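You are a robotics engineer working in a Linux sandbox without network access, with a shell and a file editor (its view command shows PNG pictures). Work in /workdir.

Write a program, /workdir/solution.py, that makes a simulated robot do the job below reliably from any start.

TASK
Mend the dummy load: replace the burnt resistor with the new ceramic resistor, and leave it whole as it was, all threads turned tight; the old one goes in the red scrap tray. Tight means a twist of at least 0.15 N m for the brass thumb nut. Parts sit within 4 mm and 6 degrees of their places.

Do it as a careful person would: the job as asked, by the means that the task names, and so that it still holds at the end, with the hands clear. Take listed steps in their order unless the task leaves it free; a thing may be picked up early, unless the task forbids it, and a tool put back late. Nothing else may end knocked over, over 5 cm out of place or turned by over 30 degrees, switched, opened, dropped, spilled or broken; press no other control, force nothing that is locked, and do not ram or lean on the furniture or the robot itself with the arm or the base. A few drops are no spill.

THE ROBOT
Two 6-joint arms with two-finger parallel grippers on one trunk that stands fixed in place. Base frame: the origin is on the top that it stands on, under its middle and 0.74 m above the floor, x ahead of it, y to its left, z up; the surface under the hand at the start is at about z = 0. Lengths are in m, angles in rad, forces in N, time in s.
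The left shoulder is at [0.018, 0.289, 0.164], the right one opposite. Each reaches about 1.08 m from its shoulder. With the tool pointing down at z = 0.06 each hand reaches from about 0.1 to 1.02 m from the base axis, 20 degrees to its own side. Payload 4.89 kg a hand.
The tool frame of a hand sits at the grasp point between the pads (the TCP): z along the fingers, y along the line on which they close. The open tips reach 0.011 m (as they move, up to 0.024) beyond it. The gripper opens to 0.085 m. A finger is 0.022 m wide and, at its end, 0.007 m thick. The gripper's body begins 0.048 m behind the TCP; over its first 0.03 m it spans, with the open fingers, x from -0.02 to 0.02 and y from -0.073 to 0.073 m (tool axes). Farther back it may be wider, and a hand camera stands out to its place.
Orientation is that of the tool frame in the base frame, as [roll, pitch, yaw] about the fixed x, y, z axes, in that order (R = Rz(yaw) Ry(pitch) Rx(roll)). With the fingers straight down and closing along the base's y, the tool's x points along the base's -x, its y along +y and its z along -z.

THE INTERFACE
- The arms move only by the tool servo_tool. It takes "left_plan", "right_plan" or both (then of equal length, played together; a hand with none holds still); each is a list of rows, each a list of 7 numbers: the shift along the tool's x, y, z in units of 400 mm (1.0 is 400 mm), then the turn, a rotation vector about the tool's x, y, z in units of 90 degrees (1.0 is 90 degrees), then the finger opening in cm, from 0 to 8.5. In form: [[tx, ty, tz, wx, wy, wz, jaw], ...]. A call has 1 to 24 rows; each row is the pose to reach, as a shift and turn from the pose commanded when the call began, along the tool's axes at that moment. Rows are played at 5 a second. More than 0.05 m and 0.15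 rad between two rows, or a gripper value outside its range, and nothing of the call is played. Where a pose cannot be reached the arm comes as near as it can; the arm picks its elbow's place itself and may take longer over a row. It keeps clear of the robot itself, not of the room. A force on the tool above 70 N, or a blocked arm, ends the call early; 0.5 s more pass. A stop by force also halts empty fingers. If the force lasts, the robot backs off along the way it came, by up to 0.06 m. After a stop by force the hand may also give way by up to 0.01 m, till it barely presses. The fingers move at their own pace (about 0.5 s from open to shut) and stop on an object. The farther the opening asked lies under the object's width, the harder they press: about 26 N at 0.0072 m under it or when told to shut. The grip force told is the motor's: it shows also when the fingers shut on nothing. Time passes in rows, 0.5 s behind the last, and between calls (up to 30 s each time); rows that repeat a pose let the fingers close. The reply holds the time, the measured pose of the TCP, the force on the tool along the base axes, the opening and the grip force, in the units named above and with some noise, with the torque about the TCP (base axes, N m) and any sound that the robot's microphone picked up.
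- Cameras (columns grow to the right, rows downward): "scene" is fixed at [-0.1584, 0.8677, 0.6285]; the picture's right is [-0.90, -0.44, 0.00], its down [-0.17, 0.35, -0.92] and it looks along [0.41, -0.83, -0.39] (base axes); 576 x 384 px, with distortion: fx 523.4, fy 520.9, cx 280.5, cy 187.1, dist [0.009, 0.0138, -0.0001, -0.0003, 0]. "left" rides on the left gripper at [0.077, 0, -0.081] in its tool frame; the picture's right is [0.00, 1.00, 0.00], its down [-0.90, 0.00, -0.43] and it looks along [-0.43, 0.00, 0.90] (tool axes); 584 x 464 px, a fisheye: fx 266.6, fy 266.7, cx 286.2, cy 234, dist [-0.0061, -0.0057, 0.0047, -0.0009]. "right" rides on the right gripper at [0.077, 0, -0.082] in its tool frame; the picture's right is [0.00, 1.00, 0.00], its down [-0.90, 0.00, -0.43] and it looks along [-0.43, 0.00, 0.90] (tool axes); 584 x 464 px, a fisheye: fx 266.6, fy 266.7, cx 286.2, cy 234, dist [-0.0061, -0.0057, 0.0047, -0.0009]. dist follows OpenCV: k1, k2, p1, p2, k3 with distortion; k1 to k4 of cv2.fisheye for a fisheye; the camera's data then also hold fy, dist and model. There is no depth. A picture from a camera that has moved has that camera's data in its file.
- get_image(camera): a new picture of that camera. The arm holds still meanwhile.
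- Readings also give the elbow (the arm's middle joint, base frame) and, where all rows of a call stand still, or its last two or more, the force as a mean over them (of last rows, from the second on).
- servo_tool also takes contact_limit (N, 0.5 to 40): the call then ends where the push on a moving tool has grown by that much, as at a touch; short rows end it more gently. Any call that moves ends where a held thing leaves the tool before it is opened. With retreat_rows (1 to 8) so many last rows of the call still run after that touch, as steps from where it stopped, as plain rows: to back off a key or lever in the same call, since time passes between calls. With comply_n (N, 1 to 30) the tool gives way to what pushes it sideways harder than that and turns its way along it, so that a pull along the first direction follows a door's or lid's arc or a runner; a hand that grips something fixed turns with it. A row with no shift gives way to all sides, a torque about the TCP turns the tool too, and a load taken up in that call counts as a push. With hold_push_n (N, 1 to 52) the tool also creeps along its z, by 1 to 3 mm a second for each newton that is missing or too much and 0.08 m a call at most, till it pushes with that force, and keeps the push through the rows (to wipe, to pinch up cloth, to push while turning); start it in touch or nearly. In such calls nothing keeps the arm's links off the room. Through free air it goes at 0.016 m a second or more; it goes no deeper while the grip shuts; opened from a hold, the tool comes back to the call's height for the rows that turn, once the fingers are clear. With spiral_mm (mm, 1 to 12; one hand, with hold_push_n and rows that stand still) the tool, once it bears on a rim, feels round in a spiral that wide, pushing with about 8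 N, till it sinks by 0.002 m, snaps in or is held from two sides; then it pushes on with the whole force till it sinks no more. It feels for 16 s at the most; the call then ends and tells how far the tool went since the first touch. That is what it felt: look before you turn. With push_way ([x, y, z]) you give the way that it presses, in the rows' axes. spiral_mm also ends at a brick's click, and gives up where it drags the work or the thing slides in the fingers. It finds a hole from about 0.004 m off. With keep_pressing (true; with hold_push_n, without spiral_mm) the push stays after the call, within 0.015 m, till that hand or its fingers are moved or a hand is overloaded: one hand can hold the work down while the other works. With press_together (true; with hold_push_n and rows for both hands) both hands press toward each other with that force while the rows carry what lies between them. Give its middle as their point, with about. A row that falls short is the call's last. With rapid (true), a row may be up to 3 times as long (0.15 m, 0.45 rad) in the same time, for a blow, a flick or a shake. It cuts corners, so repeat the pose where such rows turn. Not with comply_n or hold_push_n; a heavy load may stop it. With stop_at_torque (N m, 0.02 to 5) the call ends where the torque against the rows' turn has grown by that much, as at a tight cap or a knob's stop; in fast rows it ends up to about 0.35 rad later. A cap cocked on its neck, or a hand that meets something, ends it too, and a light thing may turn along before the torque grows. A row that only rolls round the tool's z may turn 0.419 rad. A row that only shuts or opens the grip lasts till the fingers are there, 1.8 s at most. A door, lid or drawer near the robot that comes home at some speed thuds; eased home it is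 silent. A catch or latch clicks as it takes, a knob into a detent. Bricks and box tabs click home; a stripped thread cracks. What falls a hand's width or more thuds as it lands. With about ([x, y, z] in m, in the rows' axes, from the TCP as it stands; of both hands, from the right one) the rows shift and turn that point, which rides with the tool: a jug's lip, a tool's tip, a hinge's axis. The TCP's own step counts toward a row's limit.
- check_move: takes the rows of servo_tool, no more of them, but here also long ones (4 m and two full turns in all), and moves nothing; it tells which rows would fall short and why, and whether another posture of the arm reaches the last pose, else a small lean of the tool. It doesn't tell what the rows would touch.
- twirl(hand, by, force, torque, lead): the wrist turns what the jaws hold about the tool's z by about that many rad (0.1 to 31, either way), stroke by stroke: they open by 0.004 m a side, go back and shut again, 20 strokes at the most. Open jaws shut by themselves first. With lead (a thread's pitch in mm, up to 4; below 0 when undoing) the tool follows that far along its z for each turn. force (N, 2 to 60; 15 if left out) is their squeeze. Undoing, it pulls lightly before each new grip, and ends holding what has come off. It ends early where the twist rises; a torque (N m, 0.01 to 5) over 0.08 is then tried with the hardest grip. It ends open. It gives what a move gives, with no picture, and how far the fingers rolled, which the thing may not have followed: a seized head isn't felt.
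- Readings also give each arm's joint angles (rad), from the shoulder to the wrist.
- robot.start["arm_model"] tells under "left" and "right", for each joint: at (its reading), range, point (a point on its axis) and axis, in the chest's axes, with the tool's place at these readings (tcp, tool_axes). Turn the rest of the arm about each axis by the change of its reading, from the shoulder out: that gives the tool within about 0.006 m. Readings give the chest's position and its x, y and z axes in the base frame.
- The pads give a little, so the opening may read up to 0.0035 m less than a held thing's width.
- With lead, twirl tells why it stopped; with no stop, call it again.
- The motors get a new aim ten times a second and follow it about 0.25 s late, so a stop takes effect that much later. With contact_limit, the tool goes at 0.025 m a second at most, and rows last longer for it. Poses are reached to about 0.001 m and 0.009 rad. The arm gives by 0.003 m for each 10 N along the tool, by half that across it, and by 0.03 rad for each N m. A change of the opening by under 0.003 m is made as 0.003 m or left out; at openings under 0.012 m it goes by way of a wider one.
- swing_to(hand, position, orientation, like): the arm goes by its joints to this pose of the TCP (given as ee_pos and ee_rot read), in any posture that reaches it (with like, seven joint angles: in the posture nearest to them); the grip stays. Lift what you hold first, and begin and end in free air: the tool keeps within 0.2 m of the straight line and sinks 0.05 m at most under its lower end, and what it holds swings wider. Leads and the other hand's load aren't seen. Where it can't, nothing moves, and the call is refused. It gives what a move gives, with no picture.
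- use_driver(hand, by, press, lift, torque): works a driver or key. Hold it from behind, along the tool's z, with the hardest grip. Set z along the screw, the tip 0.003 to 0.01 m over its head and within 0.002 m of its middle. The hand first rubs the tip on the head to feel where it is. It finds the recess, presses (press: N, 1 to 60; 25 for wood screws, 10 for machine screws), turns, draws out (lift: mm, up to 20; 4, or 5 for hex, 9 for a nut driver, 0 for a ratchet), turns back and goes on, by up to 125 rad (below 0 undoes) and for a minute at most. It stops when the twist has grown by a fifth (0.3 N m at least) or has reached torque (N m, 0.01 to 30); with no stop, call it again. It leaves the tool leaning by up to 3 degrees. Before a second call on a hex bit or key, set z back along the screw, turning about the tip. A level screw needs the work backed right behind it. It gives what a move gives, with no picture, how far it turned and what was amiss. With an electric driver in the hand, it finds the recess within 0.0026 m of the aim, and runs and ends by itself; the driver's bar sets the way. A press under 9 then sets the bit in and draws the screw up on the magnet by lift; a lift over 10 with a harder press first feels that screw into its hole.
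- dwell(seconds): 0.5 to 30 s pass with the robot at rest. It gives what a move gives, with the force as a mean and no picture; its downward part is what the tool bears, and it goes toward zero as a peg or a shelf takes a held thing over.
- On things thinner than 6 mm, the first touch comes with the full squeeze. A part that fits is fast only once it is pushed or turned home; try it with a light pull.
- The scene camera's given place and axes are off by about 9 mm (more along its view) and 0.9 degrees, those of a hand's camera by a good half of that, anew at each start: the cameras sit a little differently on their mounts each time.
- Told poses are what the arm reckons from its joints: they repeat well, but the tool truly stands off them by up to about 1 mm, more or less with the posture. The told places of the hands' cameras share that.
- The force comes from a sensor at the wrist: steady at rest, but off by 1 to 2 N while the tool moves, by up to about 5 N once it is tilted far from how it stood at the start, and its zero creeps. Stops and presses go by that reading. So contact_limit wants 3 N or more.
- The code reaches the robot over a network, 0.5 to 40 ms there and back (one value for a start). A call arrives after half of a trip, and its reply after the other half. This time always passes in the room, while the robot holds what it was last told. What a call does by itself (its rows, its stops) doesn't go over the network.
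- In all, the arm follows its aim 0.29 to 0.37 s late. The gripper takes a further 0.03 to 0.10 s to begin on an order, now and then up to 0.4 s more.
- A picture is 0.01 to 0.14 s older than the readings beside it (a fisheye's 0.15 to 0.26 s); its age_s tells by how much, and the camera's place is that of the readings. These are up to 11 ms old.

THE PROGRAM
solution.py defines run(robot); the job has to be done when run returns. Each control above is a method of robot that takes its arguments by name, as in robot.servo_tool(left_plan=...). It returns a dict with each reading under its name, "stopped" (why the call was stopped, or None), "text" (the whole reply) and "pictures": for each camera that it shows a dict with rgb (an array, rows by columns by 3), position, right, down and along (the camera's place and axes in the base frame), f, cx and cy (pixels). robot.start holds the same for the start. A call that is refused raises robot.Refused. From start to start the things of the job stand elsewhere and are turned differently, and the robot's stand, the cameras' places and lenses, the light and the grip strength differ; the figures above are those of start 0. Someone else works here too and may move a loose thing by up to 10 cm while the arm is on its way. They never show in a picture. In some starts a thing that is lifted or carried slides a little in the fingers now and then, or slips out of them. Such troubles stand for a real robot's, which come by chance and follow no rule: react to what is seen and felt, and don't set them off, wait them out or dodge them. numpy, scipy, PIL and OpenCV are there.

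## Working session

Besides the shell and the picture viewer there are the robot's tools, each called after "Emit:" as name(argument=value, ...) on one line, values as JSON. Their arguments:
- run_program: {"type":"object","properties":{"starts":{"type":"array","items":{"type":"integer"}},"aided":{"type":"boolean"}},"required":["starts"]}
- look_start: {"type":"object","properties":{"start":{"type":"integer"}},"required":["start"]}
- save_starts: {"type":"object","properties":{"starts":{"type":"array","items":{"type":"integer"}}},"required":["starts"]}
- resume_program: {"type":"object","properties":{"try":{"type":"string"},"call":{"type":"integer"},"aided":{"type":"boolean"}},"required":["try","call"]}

Start 0 reads:
time_s: 0.0
left_ee_pos: [0.5477, 0.1216, 0.282]
left_ee_rot: [-3.142, -0.002, 3.142]
left_ft_force: [0.0, 0.0, 0.0]
left_moment: [0.0, 0.0, 0.0]
left_opening: 0.0852
left_gripper_force: 0.1
left_joint angles: [0.312, 0.162, 0.0, 1.56, 1.721, 1.571, 0.312]
left_elbow: [0.1229, 0.392, 0.5829]
right_ee_pos: [0.551, -0.3517, 0.2845]
right_ee_rot: [-3.141, 0.0, 3.142]
right_ft_force: [0.0, 0.0, 0.0]
right_moment: [0.0, 0.0, 0.0]
right_opening: 0.0852
right_gripper_force: 0.1
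right_joint angles: [-0.136, -0.024, 0.0, 1.754, 1.73, 1.571, -0.136]
right_elbow: [0.0509, -0.412, 0.589]
chest position: [0.0001, 0.0001, 0.164]
chest axes: [[1.0, 0.0004, 0.0], [-0.0004, 1.0, 0.0], [0.0, 0.0, 1.0]]
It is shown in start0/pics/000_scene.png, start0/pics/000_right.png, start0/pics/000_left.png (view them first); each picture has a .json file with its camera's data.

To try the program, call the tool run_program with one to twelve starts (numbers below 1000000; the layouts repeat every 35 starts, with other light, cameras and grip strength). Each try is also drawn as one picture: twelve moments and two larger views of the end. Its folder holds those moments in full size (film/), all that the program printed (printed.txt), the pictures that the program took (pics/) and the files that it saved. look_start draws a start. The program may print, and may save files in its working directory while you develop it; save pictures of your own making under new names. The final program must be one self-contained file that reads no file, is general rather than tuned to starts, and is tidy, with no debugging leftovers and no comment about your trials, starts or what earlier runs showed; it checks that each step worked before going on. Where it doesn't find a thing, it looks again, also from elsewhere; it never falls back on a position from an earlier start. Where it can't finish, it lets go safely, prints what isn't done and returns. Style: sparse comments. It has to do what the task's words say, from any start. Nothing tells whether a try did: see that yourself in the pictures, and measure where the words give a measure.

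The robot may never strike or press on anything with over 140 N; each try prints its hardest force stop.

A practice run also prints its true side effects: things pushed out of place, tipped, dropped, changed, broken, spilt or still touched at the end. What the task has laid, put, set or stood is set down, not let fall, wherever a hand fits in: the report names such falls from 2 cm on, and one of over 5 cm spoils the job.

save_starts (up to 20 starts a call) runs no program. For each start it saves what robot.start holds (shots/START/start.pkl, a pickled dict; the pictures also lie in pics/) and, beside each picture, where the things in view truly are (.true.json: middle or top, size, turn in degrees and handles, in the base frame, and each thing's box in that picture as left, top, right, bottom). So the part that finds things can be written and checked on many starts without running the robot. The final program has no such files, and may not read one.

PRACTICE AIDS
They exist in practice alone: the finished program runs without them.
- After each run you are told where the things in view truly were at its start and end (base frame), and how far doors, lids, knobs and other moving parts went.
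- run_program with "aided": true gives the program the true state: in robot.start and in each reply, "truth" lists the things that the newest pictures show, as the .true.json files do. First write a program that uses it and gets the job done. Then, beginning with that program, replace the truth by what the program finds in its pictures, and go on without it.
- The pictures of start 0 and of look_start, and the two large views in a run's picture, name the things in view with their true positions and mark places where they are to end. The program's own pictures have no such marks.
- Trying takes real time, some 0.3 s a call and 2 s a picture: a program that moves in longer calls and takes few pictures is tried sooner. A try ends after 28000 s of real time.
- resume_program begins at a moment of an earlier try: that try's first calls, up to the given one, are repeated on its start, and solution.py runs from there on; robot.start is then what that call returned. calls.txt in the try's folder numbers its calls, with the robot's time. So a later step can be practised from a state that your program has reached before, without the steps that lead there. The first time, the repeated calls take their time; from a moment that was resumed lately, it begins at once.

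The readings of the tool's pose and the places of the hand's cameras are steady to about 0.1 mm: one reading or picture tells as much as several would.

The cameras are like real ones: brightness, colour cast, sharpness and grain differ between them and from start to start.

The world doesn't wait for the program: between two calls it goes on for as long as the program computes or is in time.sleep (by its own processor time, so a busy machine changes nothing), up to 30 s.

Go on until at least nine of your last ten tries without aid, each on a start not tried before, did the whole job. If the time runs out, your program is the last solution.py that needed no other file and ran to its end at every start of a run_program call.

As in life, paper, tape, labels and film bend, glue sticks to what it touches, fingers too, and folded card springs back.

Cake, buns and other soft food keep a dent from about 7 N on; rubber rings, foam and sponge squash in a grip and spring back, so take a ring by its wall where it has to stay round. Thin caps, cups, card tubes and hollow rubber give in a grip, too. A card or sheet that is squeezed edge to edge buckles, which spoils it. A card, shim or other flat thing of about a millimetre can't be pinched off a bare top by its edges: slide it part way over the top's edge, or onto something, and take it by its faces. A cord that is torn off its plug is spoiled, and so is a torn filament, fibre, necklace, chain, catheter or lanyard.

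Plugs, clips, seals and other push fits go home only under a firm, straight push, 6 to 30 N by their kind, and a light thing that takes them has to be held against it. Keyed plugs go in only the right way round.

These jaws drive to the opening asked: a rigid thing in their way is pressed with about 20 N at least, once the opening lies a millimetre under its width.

```bash
cd /workdir; ls -laR . | head -50; for f in start0/pics/*.json; do echo $f; cat $f; echo; done; nproc; python3 -V
```

```text
.:
total 16
drwxr-xr-x  4 agent agent 4096 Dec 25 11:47 .
drwxr-xr-x 22 root  root  4096 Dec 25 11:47 ..
drwxr-xr-x  2 agent agent 4096 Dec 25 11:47 pics
drwxr-xr-x  3 agent agent 4096 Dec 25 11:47 start0

./pics:
total 8
drwxr-xr-x 2 agent agent 4096 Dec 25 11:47 .
drwxr-xr-x 4 agent agent 4096 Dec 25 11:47 ..

./start0:
total 12
drwxr-xr-x 3 agent agent 4096 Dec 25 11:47 .
drwxr-xr-x 4 agent agent 4096 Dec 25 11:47 ..
drwxr-xr-x 2 agent agent 4096 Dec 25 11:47 pics

./start0/pics:
total 1080
drwxr-xr-x 2 agent agent   4096 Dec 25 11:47 .
drwxr-xr-x 3 agent agent   4096 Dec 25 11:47 ..
-rw-r--r-- 1 agent agent    274 Jan  1  1970 000_left.json
-rw-r--r-- 1 agent agent 393549 Jan  1  1970 000_left.png
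-rw-r--r-- 1 agent agent    276 Jan  1  1970 000_right.json
-rw-r--r-- 1 agent agent 364244 Jan  1  1970 000_right.png
-rw-r--r-- 1 agent agent    276 Jan  1  1970 000_scene.json
-rw-r--r-- 1 agent agent 321878 Jan  1  1970 000_scene.png
start0/pics/000_left.json
{"position": [0.4699, 0.1212, 0.3642], "right": [-0.0016, 1.0, -0.0009], "down": [0.9034, 0.0019, 0.4288], "along": [0.4288, -0.0001, -0.9034], "f": 266.6, "cx": 286.2, "cy": 234.0, "fy": 266.7, "dist": [-0.0061, -0.0057, 0.0047, -0.0009], "model": "fisheye", "age_s": 0.18}
start0/pics/000_right.json
{"position": [0.4737, -0.3528, 0.3663], "right": [-0.0015, 1.0, -0.0009], "down": [0.9032, 0.0017, 0.4292], "along": [0.4292, -0.0003, -0.9032], "f": 266.6, "cx": 286.2, "cy": 234.0, "fy": 266.7, "dist": [-0.0061, -0.0057, 0.0047, -0.0009], "model": "fisheye", "age_s": 0.193}
start0/pics/000_scene.json
{"position": [-0.1584, 0.8677, 0.6285], "right": [-0.8977, -0.4406, 0.0], "down": [-0.1718, 0.35, -0.9209], "along": [0.4057, -0.8267, -0.3899], "f": 523.4, "cx": 280.5, "cy": 187.1, "fy": 520.9, "dist": [0.009, 0.0138, -0.0001, -0.0003, 0], "model": "radial", "age_s": 0.128}
2
Python 3.13.15
```

View /workdir/start0/pics/000_scene.png

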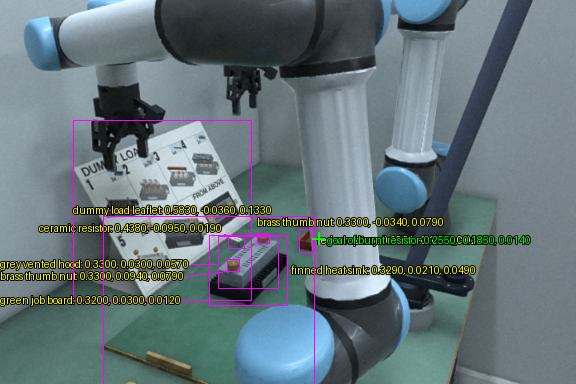

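View /workdir/start0/pics/000_right.png

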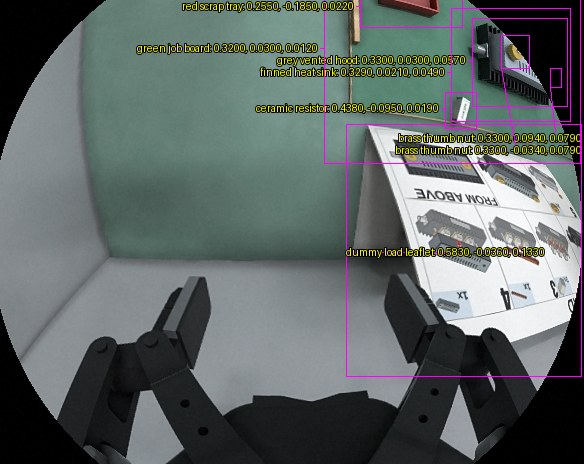

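View /workdir/start0/pics/000_left.png

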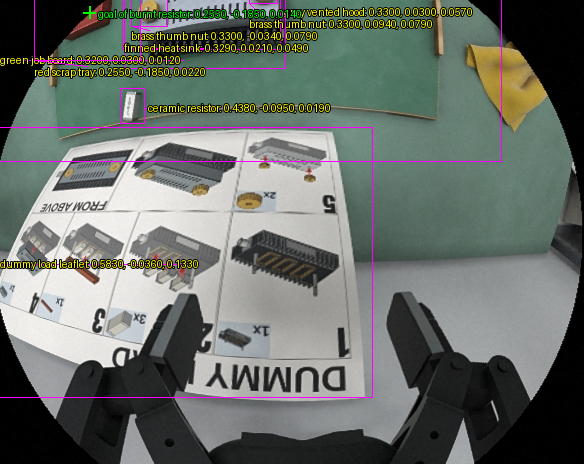

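Emit:
save_starts(starts=[0,1,2,3,4,5,6,7,8,9,10,11,12,13,14,15,16,17,18,19])

```text
shots/0: start.pkl, pics/000_scene.true.json, pics/000_right.true.json, pics/000_left.true.json
shots/1: start.pkl, pics/000_scene.true.json, pics/000_right.true.json, pics/000_left.true.json
shots/2: start.pkl, pics/000_scene.true.json, pics/000_right.true.json, pics/000_left.true.json
shots/3: start.pkl, pics/000_scene.true.json, pics/000_right.true.json, pics/000_left.true.json
shots/4: start.pkl, pics/000_scene.true.json, pics/000_right.true.json, pics/000_left.true.json
shots/5: start.pkl, pics/000_scene.true.json, pics/000_right.true.json, pics/000_left.true.json
shots/6: start.pkl, pics/000_scene.true.json, pics/000_right.true.json, pics/000_left.true.json
shots/7: start.pkl, pics/000_scene.true.json, pics/000_right.true.json, pics/000_left.true.json
shots/8: start.pkl, pics/000_scene.true.json, pics/000_right.true.json, pics/000_left.true.json
shots/9: start.pkl, pics/000_scene.true.json, pics/000_right.true.json, pics/000_left.true.json
shots/10: start.pkl, pics/000_scene.true.json, pics/000_right.true.json, pics/000_left.true.json
shots/11: start.pkl, pics/000_scene.true.json, pics/000_right.true.json, pics/000_left.true.json
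shots/12: start.pkl, pics/000_scene.true.json, pics/000_right.true.json, pics/000_left.true.json
shots/13: start.pkl, pics/000_scene.true.json, pics/000_right.true.json, pics/000_left.true.json
shots/14: start.pkl, pics/000_scene.true.json, pics/000_right.true.json, pics/000_left.true.json
shots/15: start.pkl, pics/000_scene.true.json, pics/000_right.true.json, pics/000_left.true.json
shots/16: start.pkl, pics/000_scene.true.json, pics/000_right.true.json, pics/000_left.true.json
shots/17: start.pkl, pics/000_scene.true.json, pics/000_right.true.json, pics/000_left.true.json
shots/18: start.pkl, pics/000_scene.true.json, pics/000_right.true.json, pics/000_left.true.json
shots/19: start.pkl, pics/000_scene.true.json, pics/000_right.true.json, pics/000_left.true.json
```

Emit:
look_start(start=1)

```text
time_s: 0.0
left_ee_pos: [0.5572, 0.2552, 0.3658]
left_ee_rot: [-3.142, 0.0, 3.141]
left_ft_force: [0.0, 0.0, 0.0]
left_moment: [0.0, 0.0, 0.0]
left_opening: 0.0853
left_gripper_force: 0.0
left_joint angles: [0.061, 0.035, 0.0, 1.487, 1.522, 1.571, 0.063]
left_elbow: [0.0751, 0.4122, 0.589]
right_ee_pos: [0.5419, -0.1462, 0.3483]
right_ee_rot: [3.141, 0.0, 3.141]
right_ft_force: [0.0, 0.0, 0.0]
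right_moment: [0.0, 0.0, 0.0]
right_opening: 0.0853
right_gripper_force: 0.0
right_joint angles: [0.272, 0.108, 0.0, 1.454, 1.56, 1.571, 0.272]
right_elbow: [0.1021, -0.4009, 0.5871]
chest position: [-0.0002, 0.0, 0.164]
chest axes: [[1.0, 0.0, 0.0], [0.0, 1.0, 0.0], [0.0, 0.0, 1.0]]
pictures: runs/002_start1/pics/000_scene.png, runs/002_start1/pics/000_right.png, runs/002_start1/pics/000_left.png
```

```bash
cd /workdir; cat shots/0/pics/000_scene.true.json; echo; ls shots/0/pics; python3 -c "
import pickle
d=pickle.load(open('shots/0/start.pkl','rb'))
for k,v in d.items():
    if k=='pictures':
        for c,p in v.items(): print(c,{a:(b if a!='rgb' else b.shape) for a,b in p.items()})
    else: print(k,v)
"
```

```text
{"time_s": 0.0, "things": [{"name": "ceramic resistor", "centre": [0.438, -0.095, 0.019], "size": [0.016, 0.04, 0.017], "yaw": 76.0, "tilt": 0, "foot_top_z": [0.01, 0.027], "box": [228, 235, 244, 248]}, {"name": "grey vented hood", "centre": [0.33, 0.03, 0.057], "size": [0.158, 0.056, 0.03], "yaw": -90.0, "tilt": 0, "foot_top_z": [0.042, 0.072], "box": [218, 236, 278, 288]}, {"name": "brass thumb nut", "centre": [0.33, 0.094, 0.079], "size": [0.025, 0.024, 0.014], "yaw": -90.0, "tilt": 0, "foot_top_z": [0.072, 0.086], "box": [227, 259, 239, 271]}, {"name": "brass thumb nut", "centre": [0.33, -0.034, 0.079], "size": [0.025, 0.024, 0.014], "yaw": -90.0, "tilt": 0, "foot_top_z": [0.072, 0.086], "box": [257, 234, 269, 243]}, {"name": "red scrap tray", "top": [0.255, -0.185, 0.014], "size": [0.076, 0.066], "yaw": -90.0}, {"name": "dummy load leaflet", "centre": [0.583, -0.036, 0.133], "size": [0.42, 0.193, 0.265], "yaw": -92.0, "tilt": 0, "foot_top_z": [0.0, 0.265], "box": [73, 120, 251, 300]}, {"name": "finned heat sink", "centre": [0.329, 0.021, 0.049],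 "size": [0.188, 0.097, 0.078], "yaw": -90.0, "tilt": 0, "foot_top_z": [0.01, 0.088], "box": [209, 235, 287, 305]}, {"name": "green job board", "centre": [0.32, 0.03, 0.012], "size": [0.6, 0.28, 0.024], "yaw": -90.0, "tilt": 0, "foot_top_z": [0.0, 0.024], "box": [103, 216, 314, 385]}, {"name": "red scrap tray", "centre": [0.255, -0.185, 0.022], "size": [0.086, 0.076, 0.024], "yaw": -90.0, "tilt": 0, "foot_top_z": [0.01, 0.034], "box": [299, 229, 313, 252]}]}
000_left.json
000_left.png
000_left.true.json
000_right.json
000_right.png
000_right.true.json
000_scene.json
000_scene.png
000_scene.true.json
stopped None
text time_s: 0.0
left_ee_pos: [0.5477, 0.1216, 0.282]
left_ee_rot: [-3.142, -0.002, 3.142]
left_ft_force: [0.0, 0.0, 0.0]
left_moment: [0.0, 0.0, 0.0]
left_opening: 0.0852
left_gripper_force: 0.1
left_joint angles: [0.312, 0.162, 0.0, 1.56, 1.721, 1.571, 0.312]
left_elbow: [0.1229, 0.392, 0.5829]
right_ee_pos: [0.551, -0.3517, 0.2845]
right_ee_rot: [-3.141, 0.0, 3.142]
right_ft_force: [0.0, 0.0, 0.0]
right_moment: [0.0, 0.0, 0.0]
right_opening: 0.0852
right_gripper_force: 0.1
right_joint angles: [-0.136, -0.024, 0.0, 1.754, 1.73, 1.571, -0.136]
right_elbow: [0.0509, -0.412, 0.589]
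chest position: [0.0001, 0.0001, 0.164]
chest axes: [[1.0, 0.0004, 0.0], [-0.0004, 1.0, 0.0], [0.0, 0.0, 1.0]]
time_s 0.0
left_ee_pos [0.5477, 0.1216, 0.282]
left_ee_rot [-3.142, -0.002, 3.142]
left_ft_force [0.0, 0.0, 0.0]
left_moment [0.0, 0.0, 0.0]
left_opening 0.0852
left_gripper_force 0.1
left_joint angles [0.312, 0.162, 0.0, 1.56, 1.721, 1.571, 0.312]
left_elbow [0.1229, 0.392, 0.5829]
right_ee_pos [0.551, -0.3517, 0.2845]
right_ee_rot [-3.141, 0.0, 3.142]
right_ft_force [0.0, 0.0, 0.0]
right_moment [0.0, 0.0, 0.0]
right_opening 0.0852
right_gripper_force 0.1
right_joint angles [-0.136, -0.024, 0.0, 1.754, 1.73, 1.571, -0.136]
right_elbow [0.0509, -0.412, 0.589]
chest position [0.0001, 0.0001, 0.164]
chest axes [[1.0, 0.0004, 0.0], [-0.0004, 1.0, 0.0], [0.0, 0.0, 1.0]]
scene {'position': array([-0.1584,  0.8677,  0.6285]), 'right': array([-0.8977, -0.4406,  0.    ]), 'down': array([-0.1718,  0.35  , -0.9209]), 'along': array([ 0.4057, -0.8267, -0.3899]), 'f': 523.4, 'cx': 280.5, 'cy': 187.1, 'fy': 520.9, 'dist': array([ 0.009 ,  0.0138, -0.0001, -0.0003,  0.    ]), 'model': 'radial', 'age_s': 0.128, 'rgb': (384, 576, 3)}
right {'position': array([ 0.4737, -0.3528,  0.3663]), 'right': array([-1.5e-03,  1.0e+00, -9.0e-04]), 'down': array([0.9032, 0.0017, 0.4292]), 'along': array([ 4.292e-01, -3.000e-04, -9.032e-01]), 'f': 266.6, 'cx': 286.2, 'cy': 234.0, 'fy': 266.7, 'dist': array([-0.0061, -0.0057,  0.0047, -0.0009]), 'model': 'fisheye', 'age_s': 0.193, 'rgb': (464, 584, 3)}
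left {'position': array([0.4699, 0.1212, 0.3642]), 'right': array([-1.6e-03,  1.0e+00, -9.0e-04]), 'down': array([0.9034, 0.0019, 0.4288]), 'along': array([ 4.288e-01, -1.000e-04, -9.034e-01]), 'f': 266.6, 'cx': 286.2, 'cy': 234.0, 'fy': 266.7, 'dist': array([-0.0061, -0.0057,  0.0047, -0.0009]), 'model': 'fisheye', 'age_s': 0.18, 'rgb': (464, 584, 3)}
arm_model {'left': {'at': [0.31294, 0.16232, 0.0, 1.55998, 1.72142, 1.57062, 0.31311], 'range': [[-2.96706, 2.96706], [-1.65806, 1.95477], [0.0, 0.0], [0.03491, 2.86234], [-1.15192, 4.76475], [-2.96706, 2.96706], [-3.05433, 3.05433]], 'point': [[0.06, 0.42, 0.0], [0.0175, 0.2887, 0.0], [0.0175, 0.2887, 0.0], [0.1232, 0.3922, 0.4194], [0.4919, 0.2729, 0.3603], [0.4528, 0.152, 0.3603], [0.5478, 0.1213, 0.2602]], 'axis': [[0.0, 0.0, -1.0], [0.3079, 0.9514, 0.0], [0.0, 0.0, 0.0], [0.3079, 0.9514, 0.0], [-0.3079, -0.9514, 0.0], [0.9514, -0.3079, -0.0009], [0.0009, -0.0002, 1.0]], 'slides': [False, False, False, False, False, False, False], 'tcp': [0.5477, 0.1213, 0.1182], 'tool_axes': [[-1.0, -0.0001, 0.0009], [-0.0001, 1.0, 0.0002], [-0.0009, 0.0002, -1.0]]}, 'right': {'at': [-0.13648, -0.02356, 0.0, 1.75371, 1.7298, 1.57097, -0.13666], 'range': [[-2.96706, 2.96706], [-1.65806, 1.95477], [0.0, 0.0], [0.03491, 2.86234], [-1.15192, 4.76475], [-2.96706, 2.96706], [-3.05433, 3.05433]], 'point': [[0.06, -0.42, 0.0], [0.0788, -0.2833, 0.0], [0.0788, -0.2833, 0.0], [0.051, -0.4117, 0.4249], [0.4344, -0.4643, 0.3627], [0.4517, -0.3385, 0.3627], [0.5508, -0.3521, 0.2627]], 'axis': [[0.0, 0.0, 1.0], [0.136, 0.9907, 0.0], [0.0, 0.0, 0.0], [0.136, 0.9907, 0.0], [-0.136, -0.9907, 0.0], [-0.9907, 0.136, 0.0003], [-0.0004, -0.0001, -1.0]], 'slides': [False, False, False, False, False, False, False], 'tcp': [0.5507, -0.3522, 0.1207], 'tool_axes':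 [[-1.0, -0.0002, 0.0004], [-0.0002, 1.0, -0.0001], [-0.0004, -0.0001, -1.0]]}}
```

```bash
cd /workdir; python3 -c "
import json,glob
for s in range(20):
    seen={}
    for c in ['scene','left','right']:
        t=json.load(open(f'shots/{s}/pics/000_{c}.true.json'))
        L=t if isinstance(t,list) else t.get('things',t)
        for o in L:
            seen[(o['name'],str(o.get('middle',o.get('top'))))]=o
    print('---',s)
    for k,o in seen.items(): print('  ',{a:b for a,b in o.items() if a!='box'})
" | head -150
```

```text
--- 0
   {'name': 'ceramic resistor', 'centre': [0.438, -0.095, 0.019], 'size': [0.016, 0.04, 0.017], 'yaw': 76.0, 'tilt': 0, 'foot_top_z': [0.01, 0.027]}
   {'name': 'grey vented hood', 'centre': [0.33, 0.03, 0.057], 'size': [0.158, 0.056, 0.03], 'yaw': -90.0, 'tilt': 0, 'foot_top_z': [0.042, 0.072]}
   {'name': 'brass thumb nut', 'centre': [0.33, -0.034, 0.079], 'size': [0.025, 0.024, 0.014], 'yaw': -90.0, 'tilt': 0, 'foot_top_z': [0.072, 0.086]}
   {'name': 'red scrap tray', 'top': [0.255, -0.185, 0.014], 'size': [0.076, 0.066], 'yaw': -90.0}
   {'name': 'dummy load leaflet', 'centre': [0.583, -0.036, 0.133], 'size': [0.42, 0.193, 0.265], 'yaw': -92.0, 'tilt': 0, 'foot_top_z': [0.0, 0.265]}
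   {'name': 'finned heat sink', 'centre': [0.329, 0.021, 0.049], 'size': [0.188, 0.097, 0.078], 'yaw': -90.0, 'tilt': 0, 'foot_top_z': [0.01, 0.088]}
   {'name': 'green job board', 'centre': [0.32, 0.03, 0.012], 'size': [0.6, 0.28, 0.024], 'yaw': -90.0, 'tilt': 0, 'foot_top_z': [0.0, 0.024]}
   {'name': 'red scrap tray', 'centre': [0.255, -0.185, 0.022], 'size': [0.086, 0.076, 0.024], 'yaw': -90.0, 'tilt': 0, 'foot_top_z': [0.01, 0.034]}
--- 1
   {'name': 'ceramic resistor', 'centre': [0.388, 0.033, 0.019], 'size': [0.016, 0.04, 0.017], 'yaw': 64.0, 'tilt': 0, 'foot_top_z': [0.01, 0.027]}
   {'name': 'grey vented hood', 'centre': [0.28, 0.08, 0.057], 'size': [0.158, 0.056, 0.03], 'yaw': -90.0, 'tilt': 0, 'foot_top_z': [0.042, 0.072]}
   {'name': 'brass thumb nut', 'centre': [0.28, 0.016, 0.079], 'size': [0.025, 0.024, 0.014], 'yaw': -90.0, 'tilt': 0, 'foot_top_z': [0.072, 0.086]}
   {'name': 'red scrap tray', 'top': [0.205, -0.135, 0.014], 'size': [0.076, 0.066], 'yaw': -90.0}
   {'name': 'dummy load leaflet', 'centre': [0.54, 0.057, 0.133], 'size': [0.42, 0.193, 0.265], 'yaw': -89.0, 'tilt': 0, 'foot_top_z': [0.0, 0.265]}
--- 2
   {'name': 'ceramic resistor', 'centre': [0.405, -0.079, 0.019], 'size': [0.016, 0.04, 0.017], 'yaw': 82.0, 'tilt': 0, 'foot_top_z': [0.01, 0.027]}
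   {'name': 'grey vented hood', 'centre': [0.28, 0.08, 0.057], 'size': [0.158, 0.056, 0.03], 'yaw': -90.0, 'tilt': 0, 'foot_top_z': [0.042, 0.072]}
   {'name': 'brass thumb nut', 'centre': [0.28, 0.016, 0.079], 'size': [0.025, 0.024, 0.014], 'yaw': -90.0, 'tilt': 0, 'foot_top_z': [0.072, 0.086]}
   {'name': 'red scrap tray', 'top': [0.205, -0.135, 0.014], 'size': [0.076, 0.066], 'yaw': -90.0}
   {'name': 'dummy load leaflet', 'centre': [0.542, 0.099, 0.133], 'size': [0.42, 0.193, 0.265], 'yaw': -89.0, 'tilt': 0, 'foot_top_z': [0.0, 0.265]}
   {'name': 'finned heat sink', 'centre': [0.28, 0.071, 0.049], 'size': [0.188, 0.097, 0.078], 'yaw': -90.0, 'tilt': 0, 'foot_top_z': [0.01, 0.088]}
--- 3
   {'name': 'ceramic resistor', 'centre': [0.367, 0.007, 0.019], 'size': [0.016, 0.04, 0.017], 'yaw': 66.0, 'tilt': 0, 'foot_top_z': [0.01, 0.027]}
   {'name': 'grey vented hood', 'centre': [0.28, 0.08, 0.057], 'size': [0.158, 0.056, 0.03], 'yaw': -90.0, 'tilt': 0, 'foot_top_z': [0.042, 0.072]}
   {'name': 'brass thumb nut', 'centre': [0.28, 0.016, 0.079], 'size': [0.025, 0.024, 0.014], 'yaw': -90.0, 'tilt': 0, 'foot_top_z': [0.072, 0.086]}
   {'name': 'red scrap tray', 'top': [0.205, -0.135, 0.014], 'size': [0.076, 0.066], 'yaw': -90.0}
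   {'name': 'dummy load leaflet', 'centre': [0.529, 0.11, 0.133], 'size': [0.42, 0.193, 0.265], 'yaw': -90.0, 'tilt': 0, 'foot_top_z': [0.0, 0.265]}
   {'name': 'duster', 'centre': [0.252, 0.551, 0.018], 'corners': [[0.13, 0.578, 0.007], [0.313, 0.434, 0.002], [0.4, 0.556, 0.001], [0.227, 0.625, 0.001]], 'top_z': 0.064, 'own_corners': [[0.182, 0.526, 0.001], [0.13, 0.578, 0.007], [0.4, 0.556, 0.001], [0.278, 0.436, 0.001]], 'lies_open': 0.28}
   {'name': 'finned heat sink', 'centre': [0.28, 0.071, 0.049], 'size': [0.188, 0.097, 0.078], 'yaw': -90.0, 'tilt': 0, 'foot_top_z': [0.01, 0.088]}
   {'name': 'red scrap tray', 'centre': [0.205, -0.135, 0.022], 'size': [0.086, 0.076, 0.024], 'yaw': -90.0, 'tilt': 0, 'foot_top_z': [0.01, 0.034]}
   {'name': 'green job board', 'centre': [0.27, 0.08, 0.012], 'size': [0.6, 0.28, 0.024], 'yaw': -90.0, 'tilt': 0, 'foot_top_z': [0.0, 0.024]}
--- 4
   {'name': 'ceramic resistor', 'centre': [0.349, -0.011, 0.019], 'size': [0.016, 0.04, 0.017], 'yaw': 50.0, 'tilt': 0, 'foot_top_z': [0.01, 0.027]}
   {'name': 'grey vented hood', 'centre': [0.33, 0.13, 0.057], 'size': [0.158, 0.056, 0.03], 'yaw': -90.0, 'tilt': 0, 'foot_top_z': [0.042, 0.072]}
   {'name': 'brass thumb nut', 'centre': [0.33, 0.066, 0.079], 'size': [0.025, 0.024, 0.014], 'yaw': -90.0, 'tilt': 0, 'foot_top_z': [0.072, 0.086]}
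   {'name': 'red scrap tray', 'top': [0.255, -0.085, 0.014], 'size': [0.076, 0.066], 'yaw': -90.0}
   {'name': 'dummy load leaflet', 'centre': [0.595, 0.154, 0.133], 'size': [0.42, 0.193, 0.265], 'yaw': -91.0, 'tilt': 0, 'foot_top_z': [0.0, 0.265]}
   {'name': 'finned heat sink', 'centre': [0.33, 0.121, 0.049], 'size': [0.188, 0.097, 0.078], 'yaw': -90.0, 'tilt': 0, 'foot_top_z': [0.01, 0.088]}
   {'name': 'duster', 'centre': [0.302, 0.601, 0.018], 'corners': [[0.18, 0.628, 0.007], [0.363, 0.484, 0.002], [0.45, 0.606, 0.001], [0.277, 0.675, 0.001]], 'top_z': 0.064, 'own_corners': [[0.232, 0.576, 0.001], [0.18, 0.628, 0.007], [0.45, 0.606, 0.001], [0.328, 0.486, 0.001]], 'lies_open': 0.28}
   {'name': 'red scrap tray', 'centre': [0.255, -0.085, 0.022], 'size': [0.086, 0.076, 0.024], 'yaw': -90.0, 'tilt': 0, 'foot_top_z': [0.01, 0.034]}
   {'name': 'green job board', 'centre': [0.32, 0.13, 0.012], 'size': [0.6, 0.28, 0.024], 'yaw': -90.0, 'tilt': 0, 'foot_top_z': [0.0, 0.024]}
--- 5
   {'name': 'ceramic resistor', 'centre': [0.383, -0.025, 0.019], 'size': [0.016, 0.04, 0.017], 'yaw': 76.0, 'tilt': 0, 'foot_top_z': [0.01, 0.027]}
   {'name': 'grey vented hood', 'centre': [0.28, 0.08, 0.057], 'size': [0.158, 0.056, 0.03], 'yaw': -90.0, 'tilt': 0, 'foot_top_z': [0.042, 0.072]}
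   {'name': 'brass thumb nut', 'centre': [0.28, 0.016, 0.079], 'size': [0.025, 0.024, 0.014], 'yaw': -90.0, 'tilt': 0, 'foot_top_z': [0.072, 0.086]}
   {'name': 'red scrap tray', 'top': [0.205, -0.135, 0.014], 'size': [0.076, 0.066], 'yaw': -90.0}
   {'name': 'dummy load leaflet', 'centre': [0.54, 0.121, 0.133], 'size': [0.42, 0.193, 0.265], 'yaw': -87.0, 'tilt': 0, 'foot_top_z': [0.0, 0.265]}
   {'name': 'finned heat sink', 'centre': [0.28, 0.071, 0.049], 'size': [0.188, 0.097, 0.078], 'yaw': -90.0, 'tilt': 0, 'foot_top_z': [0.01, 0.088]}
   {'name': 'green job board', 'centre': [0.27, 0.08, 0.012], 'size': [0.6, 0.28, 0.024], 'yaw': -90.0, 'tilt': 0, 'foot_top_z': [0.0, 0.024]}
   {'name': 'red scrap tray', 'centre': [0.205, -0.135, 0.022], 'size': [0.086, 0.076, 0.024], 'yaw': -90.0, 'tilt': 0, 'foot_top_z': [0.01, 0.034]}
--- 6
   {'name': 'ceramic resistor', 'centre': [0.365, 0.253, 0.019], 'size': [0.016, 0.04, 0.017], 'yaw': 133.0, 'tilt': 0, 'foot_top_z': [0.01, 0.027]}
   {'name': 'grey vented hood', 'centre': [0.33, 0.13, 0.057], 'size': [0.158, 0.056, 0.03], 'yaw': -90.0, 'tilt': 0, 'foot_top_z': [0.042, 0.072]}
   {'name': 'brass thumb nut', 'centre': [0.33, 0.066, 0.079], 'size': [0.025, 0.024, 0.014], 'yaw': -90.0, 'tilt': 0, 'foot_top_z': [0.072, 0.086]}
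   {'name': 'red scrap tray', 'top': [0.255, -0.085, 0.014], 'size': [0.076, 0.066], 'yaw': -90.0}
   {'name': 'dummy load leaflet', 'centre': [0.582, 0.099, 0.133], 'size': [0.42, 0.193, 0.265], 'yaw': -91.0, 'tilt': 0, 'foot_top_z': [0.0, 0.265]}
   {'name': 'duster', 'centre': [0.302, 0.601, 0.018], 'corners': [[0.18, 0.628, 0.007], [0.363, 0.484, 0.002], [0.45, 0.606, 0.001], [0.277, 0.675, 0.001]], 'top_z': 0.064, 'own_corners': [[0.232, 0.576, 0.001], [0.18, 0.628, 0.007], [0.45, 0.606, 0.001], [0.328, 0.486, 0.001]], 'lies_open': 0.28}
   {'name': 'finned heat sink', 'centre': [0.33, 0.121, 0.049], 'size': [0.188, 0.097, 0.078], 'yaw': -90.0, 'tilt': 0, 'foot_top_z': [0.01, 0.088]}
   {'name': 'red scrap tray', 'centre': [0.255, -0.085, 0.022], 'size': [0.086, 0.076, 0.024], 'yaw': -90.0, 'tilt': 0, 'foot_top_z': [0.01, 0.034]}
--- 7
   {'name': 'ceramic resistor', 'centre': [0.426, -0.1, 0.019], 'size': [0.016, 0.04, 0.017], 'yaw': -155.0, 'tilt': 0, 'foot_top_z': [0.01, 0.027]}
   {'name': 'grey vented hood', 'centre': [0.33, 0.03, 0.057], 'size': [0.158, 0.056, 0.03], 'yaw': -90.0, 'tilt': 0, 'foot_top_z': [0.042, 0.072]}
   {'name': 'brass thumb nut', 'centre': [0.33, -0.034, 0.079], 'size': [0.025, 0.024, 0.014], 'yaw': -90.0, 'tilt': 0, 'foot_top_z': [0.072, 0.086]}
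   {'name': 'red scrap tray', 'top': [0.255, -0.185, 0.014], 'size': [0.076, 0.066], 'yaw': -90.0}
   {'name': 'dummy load leaflet', 'centre': [0.589, 0.073, 0.133], 'size': [0.42, 0.193, 0.265], 'yaw': -92.0, 'tilt': 0, 'foot_top_z': [0.0, 0.265]}
   {'name': 'finned heat sink', 'centre': [0.329, 0.021, 0.049], 'size': [0.188, 0.097, 0.078], 'yaw': -90.0, 'tilt': 0, 'foot_top_z': [0.01, 0.088]}
   {'name': 'green job board', 'centre': [0.32, 0.03, 0.012], 'size': [0.6, 0.28, 0.024], 'yaw': -90.0, 'tilt': 0, 'foot_top_z': [0.0, 0.024]}
--- 8
   {'name': 'ceramic resistor', 'centre': [0.42, 0.148, 0.019], 'size': [0.016, 0.04, 0.017], 'yaw': -95.0, 'tilt': 0, 'foot_top_z': [0.01, 0.027]}
   {'name': 'grey vented hood', 'centre': [0.33, 0.13, 0.057], 'size': [0.158, 0.056, 0.03], 'yaw': -90.0, 'tilt': 0, 'foot_top_z': [0.042, 0.072]}
   {'name': 'brass thumb nut', 'centre': [0.33, 0.066, 0.079], 'size': [0.025, 0.024, 0.014], 'yaw': -90.0, 'tilt': 0, 'foot_top_z': [0.072, 0.086]}
   {'name': 'red scrap tray', 'top': [0.255, -0.085, 0.014], 'size': [0.076, 0.066], 'yaw': -90.0}
   {'name': 'dummy load leaflet', 'centre': [0.586, 0.115, 0.133], 'size': [0.42, 0.193, 0.265], 'yaw': -88.0, 'tilt': 0, 'foot_top_z': [0.0, 0.265]}
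   {'name': 'duster', 'centre': [0.302, 0.601, 0.018], 'corners': [[0.18, 0.628, 0.007], [0.363, 0.484, 0.002], [0.45, 0.607, 0.001], [0.276, 0.675, 0.001]], 'top_z': 0.064, 'own_corners': [[0.232, 0.576, 0.001], [0.18, 0.628, 0.007], [0.45, 0.607, 0.001], [0.328, 0.486, 0.001]], 'lies_open': 0.28}
   {'name': 'finned heat sink', 'centre': [0.329, 0.121, 0.049], 'size': [0.188, 0.097, 0.078], 'yaw': -90.0, 'tilt': 0, 'foot_top_z': [0.01, 0.088]}
   {'name': 'red scrap tray', 'centre': [0.255, -0.085, 0.022], 'size': [0.086, 0.076, 0.024], 'yaw': -90.0, 'tilt': 0, 'foot_top_z': [0.01, 0.034]}
   {'name': 'green job board', 'centre': [0.32, 0.13, 0.012], 'size': [0.6, 0.28, 0.024], 'yaw': -90.0, 'tilt': 0, 'foot_top_z': [0.0, 0.024]}
--- 9
   {'name': 'ceramic resistor', 'centre': [0.372, -0.035, 0.019], 'size': [0.016, 0.04, 0.017], 'yaw': 97.0, 'tilt': 0, 'foot_top_z': [0.01, 0.027]}
   {'name': 'grey vented hood', 'centre': [0.33, 0.18, 0.057], 'size': [0.158, 0.056, 0.03], 'yaw': -90.0, 'tilt': 0, 'foot_top_z': [0.042, 0.072]}
   {'name': 'brass thumb nut', 'centre': [0.33, 0.116, 0.079], 'size': [0.025, 0.024, 0.014], 'yaw': -90.0, 'tilt': 0, 'foot_top_z': [0.072, 0.086]}
   {'name': 'red scrap tray', 'top': [0.255, -0.035, 0.014], 'size': [0.076, 0.066], 'yaw': -90.0}
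   {'name': 'dummy load leaflet', 'centre': [0.596, 0.147, 0.133], 'size': [0.42, 0.193, 0.265], 'yaw': -90.0, 'tilt': 0, 'foot_top_z': [0.0, 0.265]}
   {'name': 'finned heat sink', 'centre': [0.33, 0.171, 0.049], 'size': [0.188, 0.097, 0.078], 'yaw': -90.0, 'tilt': 0, 'foot_top_z': [0.01, 0.088]}
   {'name': 'green job board', 'centre': [0.32, 0.18, 0.012], 'size': [0.6, 0.28, 0.024], 'yaw': -90.0, 'tilt': 0, 'foot_top_z': [0.0, 0.024]}
   {'name': 'red scrap tray', 'centre': [0.255, -0.035, 0.022], 'size': [0.086, 0.076, 0.024], 'yaw': -90.0, 'tilt': 0, 'foot_top_z': [0.01, 0.034]}
--- 10
   {'name': 'ceramic resistor', 'centre': [0.398, -0.048, 0.019], 'size': [0.016, 0.04, 0.017], 'yaw': -43.0, 'tilt': 0, 'foot_top_z': [0.01, 0.027]}
   {'name': 'grey vented hood', 'centre': [0.38, 0.13, 0.057], 'size': [0.158, 0.056, 0.03], 'yaw': -90.0, 'tilt': 0, 'foot_top_z': [0.042, 0.072]}
   {'name': 'brass thumb nut', 'centre': [0.38, 0.066, 0.079], 'size': [0.025, 0.024, 0.014], 'yaw': -90.0, 'tilt': 0, 'foot_top_z': [0.072, 0.086]}
   {'name': 'red scrap tray', 'top': [0.305, -0.085, 0.014], 'size': [0.076, 0.066], 'yaw': -90.0}
   {'name': 'dummy load leaflet', 'centre': [0.634, 0.209, 0.133], 'size': [0.42, 0.193, 0.265], 'yaw': -88.0, 'tilt': 0, 'foot_top_z': [0.0, 0.265]}
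   {'name': 'duster', 'centre': [0.352, 0.601, 0.018], 'corners': [[0.23, 0.628, 0.007], [0.413, 0.484, 0.002], [0.5, 0.606, 0.001], [0.327, 0.675, 0.001]], 'top_z': 0.064, 'own_corners': [[0.282, 0.576, 0.001], [0.23, 0.628, 0.007], [0.5, 0.606, 0.001], [0.378, 0.486, 0.001]], 'lies_open': 0.28}
   {'name': 'red scrap tray', 'centre': [0.305, -0.085, 0.022], 'size': [0.086, 0.076, 0.024], 'yaw': -90.0, 'tilt': 0, 'foot_top_z': [0.01, 0.034]}
   {'name': 'finned heat sink', 'centre': [0.38, 0.121, 0.049], 'size': [0.188, 0.097, 0.078], 'yaw': -90.0, 'tilt': 0, 'foot_top_z': [0.01, 0.088]}
--- 11
   {'name': 'ceramic resistor', 'centre': [0.483, -0.036, 0.019], 'size': [0.016, 0.04, 0.017], 'yaw': 115.0, 'tilt': 0, 'foot_top_z': [0.01, 0.027]}
   {'name': 'grey vented hood', 'centre': [0.38, 0.13, 0.057], 'size': [0.158, 0.056, 0.03], 'yaw': -90.0, 'tilt': 0, 'foot_top_z': [0.042, 0.072]}
   {'name': 'brass thumb nut', 'centre': [0.38, 0.066, 0.079], 'size': [0.025, 0.024, 0.014], 'yaw': -90.0, 'tilt': 0, 'foot_top_z': [0.072, 0.086]}
   {'name': 'red scrap tray', 'top': [0.305, -0.085, 0.014], 'size': [0.076, 0.066], 'yaw': -90.0}
   {'name': 'dummy load leaflet', 'centre': [0.643, 0.166, 0.133], 'size': [0.42, 0.193, 0.265], 'yaw': -90.0, 'tilt': 0, 'foot_top_z': [0.0, 0.265]}
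   {'name': 'finned heat sink', 'centre': [0.38, 0.121, 0.049], 'size': [0.188, 0.097, 0.078], 'yaw': -90.0, 'tilt': 0, 'foot_top_z': [0.01, 0.088]}
   {'name': 'green job board', 'centre': [0.37, 0.13, 0.012], 'size': [0.6, 0.28, 0.024], 'yaw': -90.0, 'tilt': 0, 'foot_top_z': [0.0, 0.024]}
   {'name': 'red scrap tray', 'centre': [0.305, -0.085, 0.022], 'size': [0.086, 0.076, 0.024], 'yaw': -90.0, 'tilt': 0, 'foot_top_z': [0.01, 0.034]}
--- 12
   {'name': 'ceramic resistor', 'centre': [0.445, -0.018, 0.019], 'size': [0.016, 0.04, 0.017], 'yaw': 8.0, 'tilt': 0, 'foot_top_z': [0.01, 0.027]}
   {'name': 'grey vented hood', 'centre': [0.33, 0.08, 0.057], 'size': [0.158, 0.056, 0.03], 'yaw': -90.0, 'tilt': 0, 'foot_top_z': [0.042, 0.072]}
   {'name': 'brass thumb nut', 'centre': [0.33, 0.016, 0.079], 'size': [0.025, 0.024, 0.014], 'yaw': -90.0, 'tilt': 0, 'foot_top_z': [0.072, 0.086]}
   {'name': 'red scrap tray', 'top': [0.255, -0.135, 0.014], 'size': [0.076, 0.066], 'yaw': -90.0}
   {'name': 'dummy load leaflet', 'centre': [0.586, 0.109, 0.133], 'size': [0.42, 0.193, 0.265], 'yaw': -93.0, 'tilt': 0, 'foot_top_z': [0.0, 0.265]}
   {'name': 'finned heat sink', 'centre': [0.33, 0.071, 0.049], 'size': [0.188, 0.097, 0.078], 'yaw': -90.0, 'tilt': 0, 'foot_top_z': [0.01, 0.088]}
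   {'name': 'green job board', 'centre': [0.32, 0.08, 0.012], 'size': [0.6, 0.28, 0.024], 'yaw': -90.0, 'tilt': 0, 'foot_top_z': [0.0, 0.024]}
   {'name': 'red scrap tray', 'centre': [0.255, -0.135, 0.022], 'size': [0.086, 0.076, 0.024], 'yaw': -90.0, 'tilt': 0, 'foot_top_z': [0.01, 0.034]}
--- 13
   {'name': 'ceramic resistor', 'centre': [0.384, -0.103, 0.019], 'size': [0.016, 0.04, 0.017], 'yaw': 131.0, 'tilt': 0, 'foot_top_z': [0.01, 0.027]}
   {'name': 'grey vented hood', 'centre': [0.28, 0.08, 0.057], 'size': [0.158, 0.056, 0.03], 'yaw': -90.0, 'tilt': 0, 'foot_top_z': [0.042, 0.072]}
   {'name': 'brass thumb nut', 'centre': [0.28, 0.016, 0.079], 'size': [0.025, 0.024, 0.014], 'yaw': -90.0, 'tilt': 0, 'foot_top_z': [0.072, 0.086]}
   {'name': 'red scrap tray', 'top': [0.205, -0.135, 0.014], 'size': [0.076, 0.066], 'yaw': -90.0}
   {'name': 'dummy load leaflet', 'centre': [0.533, 0.091, 0.133], 'size': [0.42, 0.193, 0.265], 'yaw': -92.0, 'tilt': 0, 'foot_top_z': [0.0, 0.265]}
   {'name': 'finned heat sink', 'centre': [0.28, 0.071, 0.049], 'size': [0.188, 0.097, 0.078], 'yaw': -90.0, 'tilt': 0, 'foot_top_z': [0.01, 0.088]}
   {'name': 'green job board', 'centre': [0.27, 0.08, 0.012], 'size': [0.6, 0.28, 0.024], 'yaw': -90.0, 'tilt': 0, 'foot_top_z': [0.0, 0.024]}
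   {'name': 'red scrap tray', 'centre': [0.205, -0.135, 0.022], 'size': [0.086, 0.076, 0.024], 'yaw': -90.0, 'tilt': 0, 'foot_top_z': [0.01, 0.034]}
--- 14
   {'name': 'ceramic resistor', 'centre': [0.414, 0.134, 0.019], 'size': [0.016, 0.04, 0.017], 'yaw': 68.0, 'tilt': 0, 'foot_top_z': [0.01, 0.027]}
   {'name': 'grey vented hood', 'centre': [0.33, 0.08, 0.057], 'size': [0.158, 0.056, 0.03], 'yaw': -90.0, 'tilt': 0, 'foot_top_z': [0.042, 0.072]}
   {'name': 'brass thumb nut', 'centre': [0.33, 0.016, 0.079], 'size': [0.025, 0.024, 0.014], 'yaw': -90.0, 'tilt': 0, 'foot_top_z': [0.072, 0.086]}
   {'name': 'red scrap tray', 'top': [0.255, -0.135, 0.014], 'size': [0.076, 0.066], 'yaw': -90.0}
   {'name': 'dummy load leaflet', 'centre': [0.581, -0.001, 0.133], 'size': [0.42, 0.193, 0.265], 'yaw': -92.0, 'tilt': 0, 'foot_top_z': [0.0, 0.265]}
   {'name': 'red scrap tray', 'centre': [0.255, -0.135, 0.022], 'size': [0.086, 0.076, 0.024], 'yaw': -90.0, 'tilt': 0, 'foot_top_z': [0.01, 0.034]}
--- 15
   {'name': 'ceramic resistor', 'centre': [0.421, -0.019, 0.019], 'size': [0.016, 0.04, 0.017], 'yaw': -133.0, 'tilt': 0, 'foot_top_z': [0.01, 0.027]}
   {'name': 'grey vented hood', 'centre': [0.33, 0.03, 0.057], 'size': [0.158, 0.056, 0.03], 'yaw': -90.0, 'tilt': 0, 'foot_top_z': [0.042, 0.072]}
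   {'name': 'brass thumb nut', 'centre': [0.33, -0.034, 0.079], 'size': [0.025, 0.024, 0.014], 'yaw': -90.0, 'tilt': 0, 'foot_top_z': [0.072, 0.086]}
   {'name': 'red scrap tray', 'top': [0.255, -0.185, 0.014], 'size': [0.076, 0.066], 'yaw': -90.0}
   {'name': 'dummy load leaflet', 'centre': [0.586, 0.009, 0.133], 'size': [0.42, 0.193, 0.265], 'yaw': -93.0, 'tilt': 0, 'foot_top_z': [0.0, 0.265]}
   {'name': 'red scrap tray', 'centre': [0.255, -0.185, 0.022], 'size': [0.086, 0.076, 0.024], 'yaw': -90.0, 'tilt': 0, 'foot_top_z': [0.01, 0.034]}
   {'name': 'finned heat sink', 'centre': [0.33, 0.021, 0.049], 'size': [0.188, 0.097, 0.078], 'yaw': -90.0, 'tilt': 0, 'foot_top_z': [0.01, 0.088]}
   {'name': 'green job board', 'centre': [0.32, 0.03, 0.012], 'size': [0.6, 0.28, 0.024], 'yaw': -90.0, 'tilt': 0, 'foot_top_z': [0.0, 0.024]}
--- 16
   {'name': 'ceramic resistor', 'centre': [0.405, -0.015, 0.019], 'size': [0.016, 0.04, 0.017], 'yaw': 72.0, 'tilt': 0, 'foot_top_z': [0.01, 0.027]}
   {'name': 'grey vented hood', 'centre': [0.28, 0.08, 0.057], 'size': [0.158, 0.056, 0.03], 'yaw': -90.0, 'tilt': 0, 'foot_top_z': [0.042, 0.072]}
   {'name': 'brass thumb nut', 'centre': [0.28, 0.016, 0.079], 'size': [0.025, 0.024, 0.014], 'yaw': -90.0, 'tilt': 0, 'foot_top_z': [0.072, 0.086]}
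   {'name': 'red scrap tray', 'top': [0.205, -0.135, 0.014], 'size': [0.076, 0.066], 'yaw': -90.0}
   {'name': 'dummy load leaflet', 'centre': [0.535, 0.08, 0.133], 'size': [0.42, 0.193, 0.265], 'yaw': -90.0, 'tilt': 0, 'foot_top_z': [0.0, 0.265]}
   {'name': 'finned heat sink', 'centre': [0.28, 0.071, 0.049], 'size': [0.188, 0.097, 0.078], 'yaw': -90.0, 'tilt': 0, 'foot_top_z': [0.01, 0.088]}
   {'name': 'green job board', 'centre': [0.27, 0.08, 0.012], 'size': [0.6, 0.28, 0.024], 'yaw': -90.0, 'tilt': 0, 'foot_top_z': [0.0, 0.024]}
--- 17
   {'name': 'ceramic resistor', 'centre': [0.349, 0.143, 0.019], 'size': [0.016, 0.04, 0.017], 'yaw': 64.0, 'tilt': 0, 'foot_top_z': [0.01, 0.027]}
   {'name': 'grey vented hood', 'centre': [0.33, 0.03, 0.057], 'size': [0.158, 0.056, 0.03], 'yaw': -90.0, 'tilt': 0, 'foot_top_z': [0.042, 0.072]}
```

```bash
cd /workdir; python3 -c "
from PIL import Image
W=Image.new('RGB',(576*3,384*4))
for i in range(12):
    W.paste(Image.open(f'shots/{i}/pics/000_scene.png'),((i%3)*576,(i//3)*384))
W.save('pics/m_scene.png')
im=Image.open('shots/0/pics/000_left.png').rotate(180).crop((200,50,584,350)).resize((384*4,300*4),Image.LANCZOS); im.save('pics/leaf.png')
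"
```

```text
(no output)
```

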